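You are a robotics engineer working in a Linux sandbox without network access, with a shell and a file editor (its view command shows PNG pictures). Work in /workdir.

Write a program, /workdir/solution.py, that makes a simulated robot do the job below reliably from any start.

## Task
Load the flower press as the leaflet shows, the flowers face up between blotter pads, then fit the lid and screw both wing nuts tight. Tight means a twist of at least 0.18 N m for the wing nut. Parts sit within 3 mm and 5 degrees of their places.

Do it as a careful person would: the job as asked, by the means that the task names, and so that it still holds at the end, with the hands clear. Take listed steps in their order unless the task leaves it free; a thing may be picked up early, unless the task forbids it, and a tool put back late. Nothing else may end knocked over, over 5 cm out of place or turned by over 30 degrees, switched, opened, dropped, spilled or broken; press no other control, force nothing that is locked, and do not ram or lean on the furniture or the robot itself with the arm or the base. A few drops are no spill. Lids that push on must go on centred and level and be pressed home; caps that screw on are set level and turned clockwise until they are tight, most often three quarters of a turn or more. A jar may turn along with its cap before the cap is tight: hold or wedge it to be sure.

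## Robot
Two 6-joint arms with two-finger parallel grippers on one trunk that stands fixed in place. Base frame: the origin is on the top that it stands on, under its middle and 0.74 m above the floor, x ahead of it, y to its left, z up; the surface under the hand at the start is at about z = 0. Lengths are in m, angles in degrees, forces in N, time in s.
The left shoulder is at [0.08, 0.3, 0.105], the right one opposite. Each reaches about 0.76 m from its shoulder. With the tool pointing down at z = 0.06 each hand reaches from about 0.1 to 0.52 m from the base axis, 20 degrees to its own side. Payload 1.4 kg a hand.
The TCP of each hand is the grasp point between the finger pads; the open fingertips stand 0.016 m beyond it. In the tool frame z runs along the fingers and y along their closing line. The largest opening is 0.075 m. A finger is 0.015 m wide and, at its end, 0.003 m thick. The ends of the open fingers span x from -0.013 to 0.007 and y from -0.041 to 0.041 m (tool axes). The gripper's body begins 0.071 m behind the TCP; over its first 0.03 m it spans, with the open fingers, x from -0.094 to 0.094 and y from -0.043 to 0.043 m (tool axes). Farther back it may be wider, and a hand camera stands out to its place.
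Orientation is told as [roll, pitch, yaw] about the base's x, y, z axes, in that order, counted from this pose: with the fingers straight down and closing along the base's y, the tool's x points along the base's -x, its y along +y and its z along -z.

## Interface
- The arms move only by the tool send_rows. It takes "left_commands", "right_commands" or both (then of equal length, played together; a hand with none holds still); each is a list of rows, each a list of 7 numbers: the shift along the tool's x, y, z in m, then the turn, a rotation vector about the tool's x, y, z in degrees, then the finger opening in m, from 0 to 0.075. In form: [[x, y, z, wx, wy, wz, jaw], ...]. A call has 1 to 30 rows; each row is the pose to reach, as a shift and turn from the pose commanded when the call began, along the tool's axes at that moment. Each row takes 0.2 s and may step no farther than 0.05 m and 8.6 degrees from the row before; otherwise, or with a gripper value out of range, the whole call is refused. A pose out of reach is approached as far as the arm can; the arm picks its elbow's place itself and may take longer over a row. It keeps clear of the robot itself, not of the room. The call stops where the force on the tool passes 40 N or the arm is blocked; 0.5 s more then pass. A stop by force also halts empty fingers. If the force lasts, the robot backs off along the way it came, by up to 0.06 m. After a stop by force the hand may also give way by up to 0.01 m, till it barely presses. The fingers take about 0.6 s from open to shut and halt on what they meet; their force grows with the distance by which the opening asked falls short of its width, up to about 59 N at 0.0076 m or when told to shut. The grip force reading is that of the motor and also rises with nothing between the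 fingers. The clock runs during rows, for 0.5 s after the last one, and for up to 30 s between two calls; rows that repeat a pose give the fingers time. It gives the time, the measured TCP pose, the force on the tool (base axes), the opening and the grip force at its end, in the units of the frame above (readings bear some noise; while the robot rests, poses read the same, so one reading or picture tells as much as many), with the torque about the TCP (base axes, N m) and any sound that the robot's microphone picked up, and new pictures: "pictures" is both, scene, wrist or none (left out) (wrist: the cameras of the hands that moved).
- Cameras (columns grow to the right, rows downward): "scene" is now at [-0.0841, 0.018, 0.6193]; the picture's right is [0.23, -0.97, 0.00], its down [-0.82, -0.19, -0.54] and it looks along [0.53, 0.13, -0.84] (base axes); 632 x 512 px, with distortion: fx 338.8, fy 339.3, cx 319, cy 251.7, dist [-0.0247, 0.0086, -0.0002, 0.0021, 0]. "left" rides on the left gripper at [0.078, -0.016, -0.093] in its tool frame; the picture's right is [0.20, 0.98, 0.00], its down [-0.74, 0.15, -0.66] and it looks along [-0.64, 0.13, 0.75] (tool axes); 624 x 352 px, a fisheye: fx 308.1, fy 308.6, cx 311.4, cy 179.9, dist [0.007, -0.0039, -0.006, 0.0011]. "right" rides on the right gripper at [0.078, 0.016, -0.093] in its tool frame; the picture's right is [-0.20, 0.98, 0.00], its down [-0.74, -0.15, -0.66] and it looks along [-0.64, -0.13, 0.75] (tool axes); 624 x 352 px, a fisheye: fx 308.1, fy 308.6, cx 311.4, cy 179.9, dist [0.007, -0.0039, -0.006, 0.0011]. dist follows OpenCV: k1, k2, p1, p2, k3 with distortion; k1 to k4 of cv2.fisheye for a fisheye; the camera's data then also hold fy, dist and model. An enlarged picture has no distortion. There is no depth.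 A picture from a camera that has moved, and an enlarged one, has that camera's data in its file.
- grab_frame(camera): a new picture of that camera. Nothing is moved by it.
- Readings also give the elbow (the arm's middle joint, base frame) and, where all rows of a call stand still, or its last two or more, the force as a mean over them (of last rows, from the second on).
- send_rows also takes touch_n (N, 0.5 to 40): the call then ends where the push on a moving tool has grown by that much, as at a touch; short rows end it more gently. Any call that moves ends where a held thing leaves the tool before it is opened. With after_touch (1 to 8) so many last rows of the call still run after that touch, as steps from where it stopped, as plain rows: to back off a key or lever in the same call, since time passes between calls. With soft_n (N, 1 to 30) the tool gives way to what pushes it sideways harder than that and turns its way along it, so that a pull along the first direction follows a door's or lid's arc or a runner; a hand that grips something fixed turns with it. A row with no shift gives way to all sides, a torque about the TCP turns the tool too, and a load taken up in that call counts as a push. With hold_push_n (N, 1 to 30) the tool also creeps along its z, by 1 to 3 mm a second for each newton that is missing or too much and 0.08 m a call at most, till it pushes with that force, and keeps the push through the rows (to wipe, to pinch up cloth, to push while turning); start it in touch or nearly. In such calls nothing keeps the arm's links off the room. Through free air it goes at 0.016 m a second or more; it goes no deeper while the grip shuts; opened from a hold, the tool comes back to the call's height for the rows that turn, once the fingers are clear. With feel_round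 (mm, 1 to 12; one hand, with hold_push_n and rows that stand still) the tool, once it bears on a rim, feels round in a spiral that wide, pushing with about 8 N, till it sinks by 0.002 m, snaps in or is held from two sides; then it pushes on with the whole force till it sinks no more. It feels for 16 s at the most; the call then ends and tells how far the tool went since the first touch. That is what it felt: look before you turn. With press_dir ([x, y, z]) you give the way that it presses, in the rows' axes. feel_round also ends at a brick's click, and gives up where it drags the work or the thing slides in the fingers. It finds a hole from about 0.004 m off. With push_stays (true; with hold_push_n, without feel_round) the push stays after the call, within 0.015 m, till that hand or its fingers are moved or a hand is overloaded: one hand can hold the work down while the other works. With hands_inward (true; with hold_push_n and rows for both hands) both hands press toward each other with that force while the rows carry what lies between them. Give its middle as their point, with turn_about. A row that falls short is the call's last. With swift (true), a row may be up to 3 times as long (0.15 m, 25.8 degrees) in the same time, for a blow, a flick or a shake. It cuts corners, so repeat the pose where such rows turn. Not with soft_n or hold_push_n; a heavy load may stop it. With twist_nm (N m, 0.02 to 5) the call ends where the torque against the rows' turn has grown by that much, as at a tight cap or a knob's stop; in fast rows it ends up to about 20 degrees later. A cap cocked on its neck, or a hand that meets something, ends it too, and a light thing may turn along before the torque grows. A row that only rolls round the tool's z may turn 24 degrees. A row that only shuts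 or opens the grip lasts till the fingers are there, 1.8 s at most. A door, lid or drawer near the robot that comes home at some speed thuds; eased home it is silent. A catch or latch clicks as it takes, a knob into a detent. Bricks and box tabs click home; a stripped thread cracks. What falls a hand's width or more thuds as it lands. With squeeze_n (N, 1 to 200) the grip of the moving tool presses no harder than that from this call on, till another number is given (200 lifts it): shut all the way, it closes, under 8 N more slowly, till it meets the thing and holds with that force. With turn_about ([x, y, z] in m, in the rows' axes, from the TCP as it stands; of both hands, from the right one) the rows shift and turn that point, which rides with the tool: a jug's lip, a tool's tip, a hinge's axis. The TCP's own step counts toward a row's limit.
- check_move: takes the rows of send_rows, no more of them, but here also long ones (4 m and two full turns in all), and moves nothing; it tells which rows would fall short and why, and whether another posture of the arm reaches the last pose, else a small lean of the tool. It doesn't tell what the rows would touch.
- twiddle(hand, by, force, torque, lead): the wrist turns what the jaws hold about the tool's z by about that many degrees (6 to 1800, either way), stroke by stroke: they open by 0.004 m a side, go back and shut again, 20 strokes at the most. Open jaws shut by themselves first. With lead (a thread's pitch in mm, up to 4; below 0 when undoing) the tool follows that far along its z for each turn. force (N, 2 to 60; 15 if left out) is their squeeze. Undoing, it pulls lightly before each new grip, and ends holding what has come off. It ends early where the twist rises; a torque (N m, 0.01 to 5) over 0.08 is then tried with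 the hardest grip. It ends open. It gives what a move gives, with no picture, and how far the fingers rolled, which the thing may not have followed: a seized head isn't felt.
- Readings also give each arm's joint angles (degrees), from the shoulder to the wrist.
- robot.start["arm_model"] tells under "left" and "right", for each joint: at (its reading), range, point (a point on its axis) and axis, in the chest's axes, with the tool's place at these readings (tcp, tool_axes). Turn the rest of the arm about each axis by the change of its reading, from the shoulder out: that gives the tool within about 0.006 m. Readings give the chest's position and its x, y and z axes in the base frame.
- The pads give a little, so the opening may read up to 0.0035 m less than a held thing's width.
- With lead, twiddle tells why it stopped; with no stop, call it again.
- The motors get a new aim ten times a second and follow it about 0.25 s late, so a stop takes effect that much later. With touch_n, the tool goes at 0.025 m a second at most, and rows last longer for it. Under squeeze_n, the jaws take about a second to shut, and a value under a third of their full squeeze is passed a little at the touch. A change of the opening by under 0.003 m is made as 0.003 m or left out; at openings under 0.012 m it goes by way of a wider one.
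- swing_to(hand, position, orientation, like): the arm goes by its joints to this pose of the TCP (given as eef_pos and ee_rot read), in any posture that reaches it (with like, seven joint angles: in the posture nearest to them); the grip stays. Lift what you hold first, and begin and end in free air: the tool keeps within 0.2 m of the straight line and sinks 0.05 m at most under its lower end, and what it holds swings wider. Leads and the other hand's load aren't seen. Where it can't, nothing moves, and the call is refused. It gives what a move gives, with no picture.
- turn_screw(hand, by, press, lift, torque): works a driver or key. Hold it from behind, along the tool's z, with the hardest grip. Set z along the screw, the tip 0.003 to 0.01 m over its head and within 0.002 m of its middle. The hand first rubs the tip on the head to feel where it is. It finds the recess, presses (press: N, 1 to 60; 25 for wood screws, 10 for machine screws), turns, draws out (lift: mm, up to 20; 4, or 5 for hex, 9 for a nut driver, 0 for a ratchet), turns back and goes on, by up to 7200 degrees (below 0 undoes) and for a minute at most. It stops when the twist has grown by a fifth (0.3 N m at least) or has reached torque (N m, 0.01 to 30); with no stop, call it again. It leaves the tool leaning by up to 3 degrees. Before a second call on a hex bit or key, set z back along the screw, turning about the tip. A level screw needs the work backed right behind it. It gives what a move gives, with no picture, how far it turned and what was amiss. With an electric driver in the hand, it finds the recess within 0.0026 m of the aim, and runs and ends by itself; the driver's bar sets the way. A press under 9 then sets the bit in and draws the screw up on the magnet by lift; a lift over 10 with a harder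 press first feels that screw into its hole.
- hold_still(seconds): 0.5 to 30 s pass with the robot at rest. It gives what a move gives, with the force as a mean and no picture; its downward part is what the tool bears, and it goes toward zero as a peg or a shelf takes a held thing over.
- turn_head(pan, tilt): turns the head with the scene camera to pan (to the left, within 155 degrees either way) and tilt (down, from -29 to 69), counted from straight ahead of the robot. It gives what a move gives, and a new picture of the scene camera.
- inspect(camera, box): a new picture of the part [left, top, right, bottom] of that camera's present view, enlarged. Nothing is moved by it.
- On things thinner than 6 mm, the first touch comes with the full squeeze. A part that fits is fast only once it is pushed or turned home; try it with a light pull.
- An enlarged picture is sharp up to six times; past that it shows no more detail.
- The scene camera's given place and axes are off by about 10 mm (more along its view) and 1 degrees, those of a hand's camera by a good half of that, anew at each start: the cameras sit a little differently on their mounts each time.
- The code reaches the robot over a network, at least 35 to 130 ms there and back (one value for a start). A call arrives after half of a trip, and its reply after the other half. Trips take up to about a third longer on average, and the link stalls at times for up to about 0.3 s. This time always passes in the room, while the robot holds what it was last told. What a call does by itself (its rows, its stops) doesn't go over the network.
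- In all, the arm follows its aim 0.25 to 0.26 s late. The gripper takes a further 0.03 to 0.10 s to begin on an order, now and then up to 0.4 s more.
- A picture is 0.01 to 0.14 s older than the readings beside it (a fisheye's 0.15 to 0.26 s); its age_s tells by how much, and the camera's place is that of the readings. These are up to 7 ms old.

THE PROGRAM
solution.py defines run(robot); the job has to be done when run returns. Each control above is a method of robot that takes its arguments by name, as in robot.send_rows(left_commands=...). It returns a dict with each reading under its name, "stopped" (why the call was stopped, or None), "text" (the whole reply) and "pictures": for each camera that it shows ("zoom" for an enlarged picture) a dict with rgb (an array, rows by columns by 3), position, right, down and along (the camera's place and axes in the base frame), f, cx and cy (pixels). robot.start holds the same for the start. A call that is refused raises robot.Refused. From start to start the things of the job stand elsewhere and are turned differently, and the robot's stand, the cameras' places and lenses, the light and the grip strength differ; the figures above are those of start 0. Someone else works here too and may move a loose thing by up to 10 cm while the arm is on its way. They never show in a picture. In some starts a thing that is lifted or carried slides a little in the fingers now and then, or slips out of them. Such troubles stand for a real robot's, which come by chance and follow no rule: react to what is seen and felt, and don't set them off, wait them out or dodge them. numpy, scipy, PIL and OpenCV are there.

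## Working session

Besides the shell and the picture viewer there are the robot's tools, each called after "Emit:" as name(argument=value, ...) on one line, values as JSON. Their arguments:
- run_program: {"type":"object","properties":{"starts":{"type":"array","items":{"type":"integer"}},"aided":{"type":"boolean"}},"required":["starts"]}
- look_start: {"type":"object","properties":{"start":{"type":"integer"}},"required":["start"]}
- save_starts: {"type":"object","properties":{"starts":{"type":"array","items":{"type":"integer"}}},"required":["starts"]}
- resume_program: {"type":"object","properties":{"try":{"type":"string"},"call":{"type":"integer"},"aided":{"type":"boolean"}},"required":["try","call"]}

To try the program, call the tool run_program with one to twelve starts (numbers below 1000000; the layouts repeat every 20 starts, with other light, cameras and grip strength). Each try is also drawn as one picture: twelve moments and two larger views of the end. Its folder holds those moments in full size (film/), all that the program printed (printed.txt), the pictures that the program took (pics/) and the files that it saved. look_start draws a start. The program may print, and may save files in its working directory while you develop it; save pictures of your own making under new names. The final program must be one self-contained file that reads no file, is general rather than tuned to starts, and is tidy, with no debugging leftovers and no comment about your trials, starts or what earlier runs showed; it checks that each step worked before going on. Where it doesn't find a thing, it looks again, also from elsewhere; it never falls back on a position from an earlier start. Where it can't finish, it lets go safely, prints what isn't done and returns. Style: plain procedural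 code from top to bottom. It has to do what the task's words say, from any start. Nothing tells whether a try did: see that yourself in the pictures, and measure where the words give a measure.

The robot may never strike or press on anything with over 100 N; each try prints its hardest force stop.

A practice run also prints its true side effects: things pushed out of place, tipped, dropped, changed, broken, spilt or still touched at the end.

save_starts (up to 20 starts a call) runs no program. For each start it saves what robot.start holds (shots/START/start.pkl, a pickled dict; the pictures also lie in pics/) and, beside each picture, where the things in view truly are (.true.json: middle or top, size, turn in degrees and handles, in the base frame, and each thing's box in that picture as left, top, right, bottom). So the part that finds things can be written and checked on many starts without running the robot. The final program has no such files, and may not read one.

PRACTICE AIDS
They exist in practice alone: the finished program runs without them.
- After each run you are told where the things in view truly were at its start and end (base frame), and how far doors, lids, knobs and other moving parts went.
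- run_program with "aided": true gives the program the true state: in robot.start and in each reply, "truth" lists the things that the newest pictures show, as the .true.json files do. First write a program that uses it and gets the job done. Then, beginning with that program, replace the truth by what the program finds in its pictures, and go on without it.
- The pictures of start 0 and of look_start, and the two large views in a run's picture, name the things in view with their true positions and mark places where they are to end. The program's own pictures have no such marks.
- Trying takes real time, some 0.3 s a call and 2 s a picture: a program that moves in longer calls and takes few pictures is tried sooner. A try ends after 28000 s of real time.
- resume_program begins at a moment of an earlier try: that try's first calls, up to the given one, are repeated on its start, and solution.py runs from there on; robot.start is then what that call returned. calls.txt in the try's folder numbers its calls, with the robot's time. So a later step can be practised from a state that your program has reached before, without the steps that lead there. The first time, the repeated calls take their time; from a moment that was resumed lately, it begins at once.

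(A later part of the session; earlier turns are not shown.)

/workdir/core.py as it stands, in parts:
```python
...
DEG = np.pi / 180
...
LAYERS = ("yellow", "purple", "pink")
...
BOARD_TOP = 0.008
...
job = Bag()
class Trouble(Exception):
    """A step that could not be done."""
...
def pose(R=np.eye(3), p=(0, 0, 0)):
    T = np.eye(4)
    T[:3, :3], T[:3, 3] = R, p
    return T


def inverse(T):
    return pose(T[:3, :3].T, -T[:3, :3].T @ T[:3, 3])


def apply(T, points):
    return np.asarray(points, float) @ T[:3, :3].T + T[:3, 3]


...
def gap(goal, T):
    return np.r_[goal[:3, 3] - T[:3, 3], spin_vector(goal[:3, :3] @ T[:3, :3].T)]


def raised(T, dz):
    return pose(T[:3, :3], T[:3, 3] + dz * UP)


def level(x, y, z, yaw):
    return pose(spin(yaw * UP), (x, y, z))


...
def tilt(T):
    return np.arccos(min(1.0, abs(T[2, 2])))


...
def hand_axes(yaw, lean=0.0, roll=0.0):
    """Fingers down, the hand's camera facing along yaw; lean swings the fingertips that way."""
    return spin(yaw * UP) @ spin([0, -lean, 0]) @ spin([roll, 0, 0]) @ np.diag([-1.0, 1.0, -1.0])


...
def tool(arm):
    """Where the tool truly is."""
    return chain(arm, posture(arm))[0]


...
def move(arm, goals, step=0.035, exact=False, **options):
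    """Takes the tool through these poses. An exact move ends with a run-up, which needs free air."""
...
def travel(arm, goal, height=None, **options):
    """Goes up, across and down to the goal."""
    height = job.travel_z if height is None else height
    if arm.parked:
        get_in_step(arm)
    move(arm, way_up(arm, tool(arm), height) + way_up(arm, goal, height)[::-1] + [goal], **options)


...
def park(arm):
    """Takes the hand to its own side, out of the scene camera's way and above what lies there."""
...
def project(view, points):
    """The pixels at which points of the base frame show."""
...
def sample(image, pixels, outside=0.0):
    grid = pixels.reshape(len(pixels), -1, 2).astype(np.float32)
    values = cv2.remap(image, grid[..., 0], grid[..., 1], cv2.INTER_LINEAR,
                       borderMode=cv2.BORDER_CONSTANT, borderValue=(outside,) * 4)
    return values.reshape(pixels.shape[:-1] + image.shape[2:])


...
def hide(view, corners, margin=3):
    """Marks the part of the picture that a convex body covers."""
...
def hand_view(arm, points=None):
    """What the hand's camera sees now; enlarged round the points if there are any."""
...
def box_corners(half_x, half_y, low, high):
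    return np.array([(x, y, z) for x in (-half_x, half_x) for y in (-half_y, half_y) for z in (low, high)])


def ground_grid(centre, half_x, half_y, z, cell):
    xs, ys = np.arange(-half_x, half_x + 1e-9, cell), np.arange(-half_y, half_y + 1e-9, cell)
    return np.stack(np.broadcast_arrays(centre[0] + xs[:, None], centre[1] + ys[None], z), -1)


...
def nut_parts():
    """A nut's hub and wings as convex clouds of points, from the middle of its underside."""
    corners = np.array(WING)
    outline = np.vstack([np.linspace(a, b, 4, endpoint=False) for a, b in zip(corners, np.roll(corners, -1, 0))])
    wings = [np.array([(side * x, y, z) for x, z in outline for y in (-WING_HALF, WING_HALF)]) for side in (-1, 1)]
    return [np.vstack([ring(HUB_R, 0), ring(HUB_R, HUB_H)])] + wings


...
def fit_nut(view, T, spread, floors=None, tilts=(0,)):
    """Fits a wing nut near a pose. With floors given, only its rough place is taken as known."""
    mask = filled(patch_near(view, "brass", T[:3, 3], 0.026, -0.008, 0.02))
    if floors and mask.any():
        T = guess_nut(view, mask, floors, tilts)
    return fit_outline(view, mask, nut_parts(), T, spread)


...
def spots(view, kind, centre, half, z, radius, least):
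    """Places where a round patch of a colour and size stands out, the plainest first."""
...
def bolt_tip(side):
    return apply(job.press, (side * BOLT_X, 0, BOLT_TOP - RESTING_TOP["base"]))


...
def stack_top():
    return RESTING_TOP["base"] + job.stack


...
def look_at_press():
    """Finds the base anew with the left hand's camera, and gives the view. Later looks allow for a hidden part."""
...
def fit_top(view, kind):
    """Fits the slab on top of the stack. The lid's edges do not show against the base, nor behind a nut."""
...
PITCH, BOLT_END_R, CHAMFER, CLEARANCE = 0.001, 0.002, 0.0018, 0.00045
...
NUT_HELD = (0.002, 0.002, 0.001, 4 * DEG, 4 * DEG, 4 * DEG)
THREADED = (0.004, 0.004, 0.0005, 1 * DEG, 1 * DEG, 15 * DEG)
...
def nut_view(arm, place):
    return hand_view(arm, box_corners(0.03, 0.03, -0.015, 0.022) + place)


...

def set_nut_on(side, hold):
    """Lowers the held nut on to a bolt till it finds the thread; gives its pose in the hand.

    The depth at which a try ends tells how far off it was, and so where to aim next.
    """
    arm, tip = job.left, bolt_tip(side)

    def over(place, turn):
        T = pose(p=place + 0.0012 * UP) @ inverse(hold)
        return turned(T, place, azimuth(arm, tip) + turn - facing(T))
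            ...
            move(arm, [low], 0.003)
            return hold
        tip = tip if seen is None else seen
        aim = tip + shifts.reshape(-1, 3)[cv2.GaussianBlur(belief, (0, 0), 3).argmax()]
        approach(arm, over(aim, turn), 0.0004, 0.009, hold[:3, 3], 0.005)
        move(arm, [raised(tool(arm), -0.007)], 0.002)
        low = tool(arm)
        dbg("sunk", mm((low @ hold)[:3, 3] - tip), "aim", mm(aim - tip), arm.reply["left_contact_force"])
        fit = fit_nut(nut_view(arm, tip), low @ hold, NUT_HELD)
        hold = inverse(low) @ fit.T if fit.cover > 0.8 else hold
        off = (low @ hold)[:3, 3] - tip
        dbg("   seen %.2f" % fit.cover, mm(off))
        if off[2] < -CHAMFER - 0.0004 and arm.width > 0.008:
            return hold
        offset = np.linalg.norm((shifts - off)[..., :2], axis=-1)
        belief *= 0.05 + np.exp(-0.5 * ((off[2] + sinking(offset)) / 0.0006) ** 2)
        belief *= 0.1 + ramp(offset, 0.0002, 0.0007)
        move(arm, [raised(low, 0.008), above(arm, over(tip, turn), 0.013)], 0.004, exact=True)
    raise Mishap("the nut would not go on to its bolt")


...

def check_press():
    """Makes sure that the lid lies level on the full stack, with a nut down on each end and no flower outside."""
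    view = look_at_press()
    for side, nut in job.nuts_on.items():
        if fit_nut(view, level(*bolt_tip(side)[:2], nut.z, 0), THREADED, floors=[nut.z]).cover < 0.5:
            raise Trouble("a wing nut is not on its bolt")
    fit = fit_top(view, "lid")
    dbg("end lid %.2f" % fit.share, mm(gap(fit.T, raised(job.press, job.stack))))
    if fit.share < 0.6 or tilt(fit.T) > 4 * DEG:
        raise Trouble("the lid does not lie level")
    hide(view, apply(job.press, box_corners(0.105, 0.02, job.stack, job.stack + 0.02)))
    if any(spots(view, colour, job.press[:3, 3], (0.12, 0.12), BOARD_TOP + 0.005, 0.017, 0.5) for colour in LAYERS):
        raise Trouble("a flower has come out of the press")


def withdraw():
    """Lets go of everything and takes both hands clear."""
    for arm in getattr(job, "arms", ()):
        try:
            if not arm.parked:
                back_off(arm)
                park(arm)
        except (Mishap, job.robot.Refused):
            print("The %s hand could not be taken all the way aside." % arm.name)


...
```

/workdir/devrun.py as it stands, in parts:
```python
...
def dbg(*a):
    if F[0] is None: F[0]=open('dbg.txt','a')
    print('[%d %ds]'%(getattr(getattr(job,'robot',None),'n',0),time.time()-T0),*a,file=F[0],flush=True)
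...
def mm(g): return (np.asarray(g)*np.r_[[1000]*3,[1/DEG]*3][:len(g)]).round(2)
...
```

View /workdir/tmp/a.png

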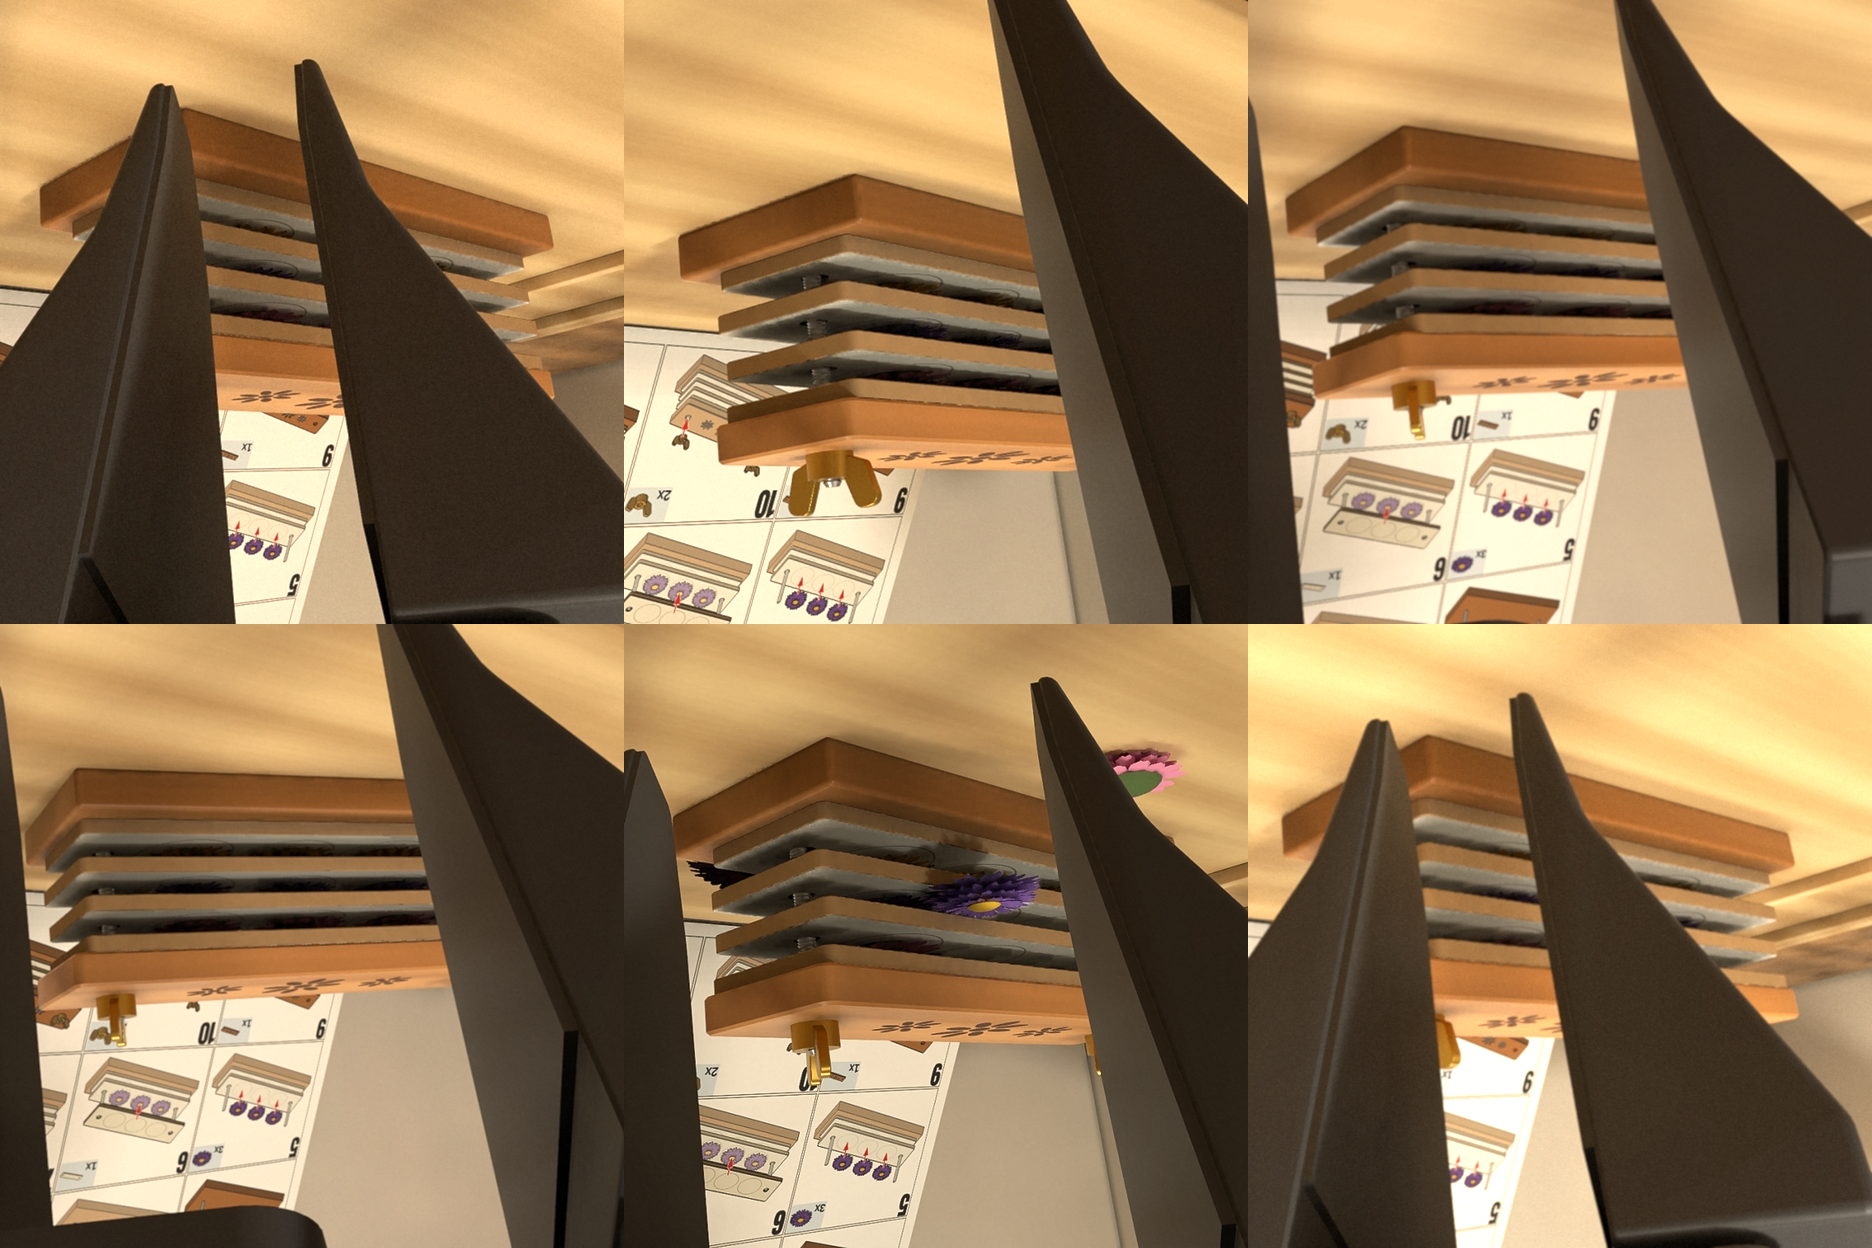

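```bash
cd /workdir; cp -r src src_050; cp solution.py tmp/solution_050_final.py; python3 - <<'E'
p='src/80_nuts.py'; s=open(p).read()
s=s.replace('''def set_nut_on(side, hold):
''','''def lid_came_along(before, after, low, high):
    """Tells from two views whether the lid followed a nut from one pose to another, or stayed behind."""
    for view, T in ((before, low), (after, high)):
        for part in nut_parts():
            hide(view, apply(T, part), 10)
    lid = ground_grid(low[:3, 3], 0.028, 0.028, stack_top(), 0.0005)
    looks = [(view, project(view, points))
             for view, points in ((before, lid), (after, lid), (after, apply(high @ inverse(low), lid)))]
    first, stayed, came = (sample(cv2.GaussianBlur(view.red, (0, 0), 3), pixels) for view, pixels in looks)
    clear = np.prod([sample(view.clear, pixels) for view, pixels in looks], 0)
    dbg("   pull came %.2f stayed %.2f" % (np.sum(clear * (first - came) ** 2), np.sum(clear * (first - stayed) ** 2)))
    return np.sum(clear * (first - came) ** 2) < np.sum(clear * (first - stayed) ** 2)


def is_fast(view, hold):
    """Tries with a light pull whether the held nut has caught the thread, and if so lowers it again."""
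    arm, low = job.left, tool(job.left)
    move(arm, [raised(low, 0.005)], 0.002)
    high = tool(arm) @ hold
    fast = lid_came_along(view, nut_view(arm, high[:3, 3]), low @ hold, high)
    if fast:
        move(arm, [low], 0.002)
    return fast


def set_nut_on(side, hold):
''')
s=s.replace('''        fit = fit_nut(nut_view(arm, tip), low @ hold, NUT_HELD)
''','''        view = nut_view(arm, tip)
        fit = fit_nut(view, low @ hold, NUT_HELD)
''')
s=s.replace('''        if off[2] < -CHAMFER - 0.0004 and arm.width > 0.008:
            return hold
''','''        if arm.width > 0.008 and off[2] < -CHAMFER - 0.0002 and (off[2] < -CHAMFER - 0.0012 or is_fast(view, hold)):
            return hold
''')
open(p,'w').write(s)
p='src/90_run.py'; s=open(p).read()
a=s.index('def check_press'); b=s.index('def withdraw')
s=s[:a]+'''def look_from_side():
    """Rests the right hand low and well clear of the press, and gives its view in between the pads."""
    arm = job.right
    place = np.r_[arm.points[0][:2] + (0.15, 0.24), 0.11]
    goal = pose(hand_axes(np.arctan2(*(job.press[:2, 3] - place[:2])[::-1]), 48 * DEG), place)
    park(job.left)
    travel(arm, goal, step=0.03, exact=True)
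    arm.parked = True
    return hand_view(arm, apply(job.press, box_corners(0.13, 0.06, -0.015, 0.085)))


def check_flowers(view):
    """Makes sure that no flower shows outside the stack."""
    hide(view, apply(job.press, box_corners(0.105, 0.02, job.stack, job.stack + 0.02)))
    if any(spots(view, colour, job.press[:3, 3], (0.12, 0.12), BOARD_TOP + 0.005, 0.017, 0.5) for colour in LAYERS):
        raise Trouble("a flower has come out of the press")


def check_press():
    """Makes sure that the lid lies level on the full stack, with a nut down on each end and no flower outside."""
    view = look_at_press()
    for side, nut in job.nuts_on.items():
        if fit_nut(view, level(*bolt_tip(side)[:2], nut.z, 0), THREADED, floors=[nut.z]).cover < 0.5:
            raise Trouble("a wing nut is not on its bolt")
    fit = fit_top(view, "lid")
    dbg("end lid %.2f" % fit.share, mm(gap(fit.T, raised(job.press, job.stack))))
    if fit.share < 0.6 or tilt(fit.T) > 4 * DEG:
        raise Trouble("the lid does not lie level")
    check_flowers(view)
    check_flowers(look_from_side())


'''+s[b:]
open(p,'w').write(s)
E
./build.sh; grep -n "def nut_parts" -A10 core.py; grep -n "def spots" -A26 core.py; grep -n "def getview" -A12 devrun.py; grep -n "def resume" -A14 devrun.py tmp/res_head.py | head -40; cat tmp/res_head.py; grep -n "   seen" -B3 runs/049_start78/dbg.txt | cut -c1-140; ls runs/049_start78/pics | grep png | sed -n '/^4[3-9]/p' | tr '\n' ' '; ls runs/049_start78/views | sed -n '/^04[0-4]/p' | tr '\n' ' '
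```

```text
828:def nut_parts():
829-    """A nut's hub and wings as convex clouds of points, from the middle of its underside."""
830-    corners = np.array(WING)
831-    outline = np.vstack([np.linspace(a, b, 4, endpoint=False) for a, b in zip(corners, np.roll(corners, -1, 0))])
832-    wings = [np.array([(side * x, y, z) for x, z in outline for y in (-WING_HALF, WING_HALF)]) for side in (-1, 1)]
833-    return [np.vstack([ring(HUB_R, 0), ring(HUB_R, HUB_H)])] + wings
834-
835-
836-def signed_distance(mask):
837-    """Pixels from the mask's edge, below zero inside."""
838-    mask = mask.astype(np.uint8)
984:def spots(view, kind, centre, half, z, radius, least):
985-    """Places where a round patch of a colour and size stands out, the plainest first."""
986-    cell = 0.002
987-    grid = ground_grid(centre, half[0] + 0.04, half[1] + 0.04, z, cell)
988-    pixels = project(view, grid)
989-    image = likeness(view, kind)
990-    if kind in LAYERS:
991-        image = np.maximum(image, filled(image > 0.5).astype(np.float32))
992-    evidence = sample(image * view.clear, pixels)
993-    if kind == "brass":
994-        evidence[grown(cv2.blur(evidence, (31, 31)) > 0.7, 22)] = 0
995-    reach_ = np.linalg.norm(ground_grid((0, 0), 0.036, 0.036, 0, cell), axis=-1)
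996-    inside, around = reach_ < radius, (reach_ > radius + 0.005) & (reach_ < radius + 0.012)
997-    score = cv2.filter2D(evidence, -1, (inside / inside.sum() - 1.2 * around / around.sum()).astype(np.float32))
998-    score[(np.abs(grid[..., :2] - centre[:2]) > half).any(-1)] = 0
999-    places = []
1000-    while score.max() > least:
1001-        at = np.unravel_index(score.argmax(), score.shape)
1002-        places.append(Bag(p=grid[at], score=float(score[at])))
1003-        score[np.linalg.norm(grid - grid[at], axis=-1) < 0.03] = 0
1004-    return places
1005-
1006-
1007-# ---------------------------------------------------------------- first survey and calibration
1008-
1009-LOOSE = (0.012, 0.012, 0.012, 5 * DEG, 5 * DEG, 5 * DEG)
1010-BENCH, BENCH_HALF = np.array([0.35, 0.15, 0.0]), (0.27, 0.50)
35:def getview(f):
36-    d,kw=pickle.load(open(f,'rb')); v=make_view(dict(d['lens'],rgb=d['rgb']),d['T'],d['tint']); v.clear=d['clear'].astype(np.float32); return v,kw
37-def guarded(robot,fn):
38-    R=Rec(robot)
39-    try: fn(R)
40-    except Exception: dbg(traceback.format_exc()); print(traceback.format_exc()[-300:])
41-    pickle.dump(R.log,open('log.pkl','wb')); pickle.dump(LAGS,open('lags.pkl','wb')); dbg('end cpu',time.process_time())
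42-def spy(name,fn):
43-    f=getattr(core,name)
44-    def g(*a,**k):
45-        r=f(*a,**k); fn(r,*a,**k); return r
46-    setattr(core,name,g)
47-core.keep=keep
tmp/res_head.py:2:def resume(robot,ck,n):
tmp/res_head.py-3-    restore(robot,ck); robot.n=n
tmp/res_head.py-4-def after_slip(robot):
tmp/res_head.py-5-    for arm in job.arms:
tmp/res_head.py-6-        take_reading(arm,robot.start); arm.command=read_pose(robot.start,arm.name); arm.in_step=False
tmp/res_head.py-7-    job.left.jaw=0; job.left.parked=False
from devrun import *
def resume(robot,ck,n):
    restore(robot,ck); robot.n=n
def after_slip(robot):
    for arm in job.arms:
        take_reading(arm,robot.start); arm.command=read_pose(robot.start,arm.name); arm.in_step=False
    job.left.jaw=0; job.left.parked=False
304-[410 1131s]    glide [0.07 0.   0.09 0.   0.   0.  ] [-0.45 -0.13 -0.35  0.06 -0.04 -0.04]
305-[411 1134s]    glide [0.05 0.   0.06 0.   0.   0.  ] [-0.25  0.07 -0.34  0.06 -0.04 -0.01]
306-[412 1139s] sunk [ 0.61 -0.19 -0.44] aim [ 0. -0.  0.] [2.0, -1.7, 2.9]
307:[413 1140s]    seen 0.97 [ 0.73  0.04 -0.64]
--
312-[419 1162s]    glide [0.   0.07 0.   0.   0.08 0.  ] [-0.26  0.48 -0.63  0.39  0.17 -0.08]
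313-[420 1164s]    glide [0.   0.   0.11 0.   0.08 0.  ] [ 0.12 -0.1   0.27  0.11  0.18 -0.07]
314-[421 1170s] sunk [ 0.03 -0.2  -3.72] aim [-0.3 -0.   0. ] [1.8, -2.3, 2.4]
315:[422 1174s]    seen 0.92 [-0.04 -0.26 -3.63]
--
371-[476 1416s]    glide [0.   0.08 0.   0.18 0.   0.2 ] [-0.43  0.03 -0.44  0.23  0.36 -0.22]
372-[477 1418s]    glide [0.   0.   0.09 0.   0.   0.  ] [ 0.22 -0.18  0.57  0.17  0.16 -0.22]
373-[478 1423s] sunk [-0.62  0.24 -3.37] aim [0. 0. 0.] [2.2, -0.9, 3.4]
374:[479 1424s]    seen 0.97 [-0.8   0.24 -3.5 ]
433_zoom.png 437_zoom.png 442_zoom.png 445_zoom.png 446_zoom.png 448_zoom.png 450_zoom.png 455_zoom.png 462_zoom.png 464_zoom.png 472_zoom.png 478_zoom.png 480_zoom.png 486_zoom.png 488_zoom.png 494_zoom.png 496_zoom.png 498_zoom.png 0401_089_nut.pkl 0401_090_nut.pkl 0406_091_nut.pkl 0415_092_nut.pkl 0428_093_nut.pkl 0430_094_nut.pkl 0436_095_nut.pkl 0438_096_nut.pkl 0443_097_nut.pkl 0445_098_nut.pkl 0447_099_nut.pkl 0449_100_nut.pkl 
```

```bash
cd /workdir; ls; wc -l src/*; cat src/90_run.py
```

```text
__pycache__
build.sh
core.py
dev.py
devrun.py
dv.py
final.py
fit0.py
kin.py
lint.py
mkdev.sh
mont.py
pics
plot.py
runs
shots
show.py
solution.py
src
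src_040
src_041
src_050
start0
strip.py
tmp
    60 src/00_head.py
    80 src/10_geom.py
   379 src/20_arm.py
   138 src/30_cam.py
   158 src/40_edges.py
   191 src/45_small.py
   216 src/50_calib.py
   273 src/55_bench.py
   301 src/60_slabs.py
   215 src/70_flowers.py
   387 src/80_nuts.py
    82 src/90_run.py
  2480 total
# ---------------------------------------------------------------- the job

def take_stock():
    """Notes where the kit lies, once the arms are calibrated."""
    job.stack, job.top, job.top_kind = 0.0, RESTING_TOP["base"], "base"
    job.layer, job.things, job.nuts_on, job.failures = [], [], {}, []
    job.wanted = {**{colour: 3 for colour in LAYERS}, "nut": 2}
    base, lid = (next(mark.T for mark in job.marks if mark.kind == kind) for kind in ("base", "lid"))
    set_press(base)
    job.slabs = {"lid": [lid], "pad": [fit.T for fit in find_slabs(scene_view, "pad", 4, [base, lid])]}
    places = np.array([T[:2, 3] for T in [base, lid, *job.slabs["pad"]]])
    job.back = places[:, 0].max() + 0.047, places[:, 1].min() - 0.25
    survey(scene_view)
    map_board()


def get_ready(robot):
    set_up(robot)
    first_survey()
    calibrate()
    take_stock()


def look_from_side():
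    """Rests the right hand low and well clear of the press, and gives its view in between the pads."""
    arm = job.right
    place = np.r_[arm.points[0][:2] + (0.15, 0.24), 0.11]
    goal = pose(hand_axes(np.arctan2(*(job.press[:2, 3] - place[:2])[::-1]), 48 * DEG), place)
    park(job.left)
    travel(arm, goal, step=0.03, exact=True)
    arm.parked = True
    return hand_view(arm, apply(job.press, box_corners(0.13, 0.06, -0.015, 0.085)))


def check_flowers(view):
    """Makes sure that no flower shows outside the stack."""
    hide(view, apply(job.press, box_corners(0.105, 0.02, job.stack, job.stack + 0.02)))
    if any(spots(view, colour, job.press[:3, 3], (0.12, 0.12), BOARD_TOP + 0.005, 0.017, 0.5) for colour in LAYERS):
        raise Trouble("a flower has come out of the press")


def check_press():
    """Makes sure that the lid lies level on the full stack, with a nut down on each end and no flower outside."""
    view = look_at_press()
    for side, nut in job.nuts_on.items():
        if fit_nut(view, level(*bolt_tip(side)[:2], nut.z, 0), THREADED, floors=[nut.z]).cover < 0.5:
            raise Trouble("a wing nut is not on its bolt")
    fit = fit_top(view, "lid")
    dbg("end lid %.2f" % fit.share, mm(gap(fit.T, raised(job.press, job.stack))))
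    if fit.share < 0.6 or tilt(fit.T) > 4 * DEG:
        raise Trouble("the lid does not lie level")
    check_flowers(view)
    check_flowers(look_from_side())


def withdraw():
    """Lets go of everything and takes both hands clear."""
    for arm in getattr(job, "arms", ()):
        try:
            if not arm.parked:
                back_off(arm)
                park(arm)
        except (Mishap, job.robot.Refused):
            print("The %s hand could not be taken all the way aside." % arm.name)


def run(robot):
    steps = [("finding the kit", get_ready, robot)]
    for colour in LAYERS:
        steps += [("the pad under the %s flowers" % colour, add_slab, "pad"),
                  ("the %s flowers" % colour, add_flowers, colour)]
    steps += [("the top pad", add_slab, "pad"), ("the lid", add_slab, "lid"), ("the wing nuts", add_nuts),
              ("the last check", check_press)]
    for index, (_, step, *arguments) in enumerate(steps):
        try:
            step(*arguments)
        except Exception as trouble:
            print("Stopped: %s. Not done: %s." % (trouble, ", ".join(name for name, *_ in steps[index:])))
            break
    else:
        print("The press is loaded and both wing nuts are tight.")
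    withdraw()
```

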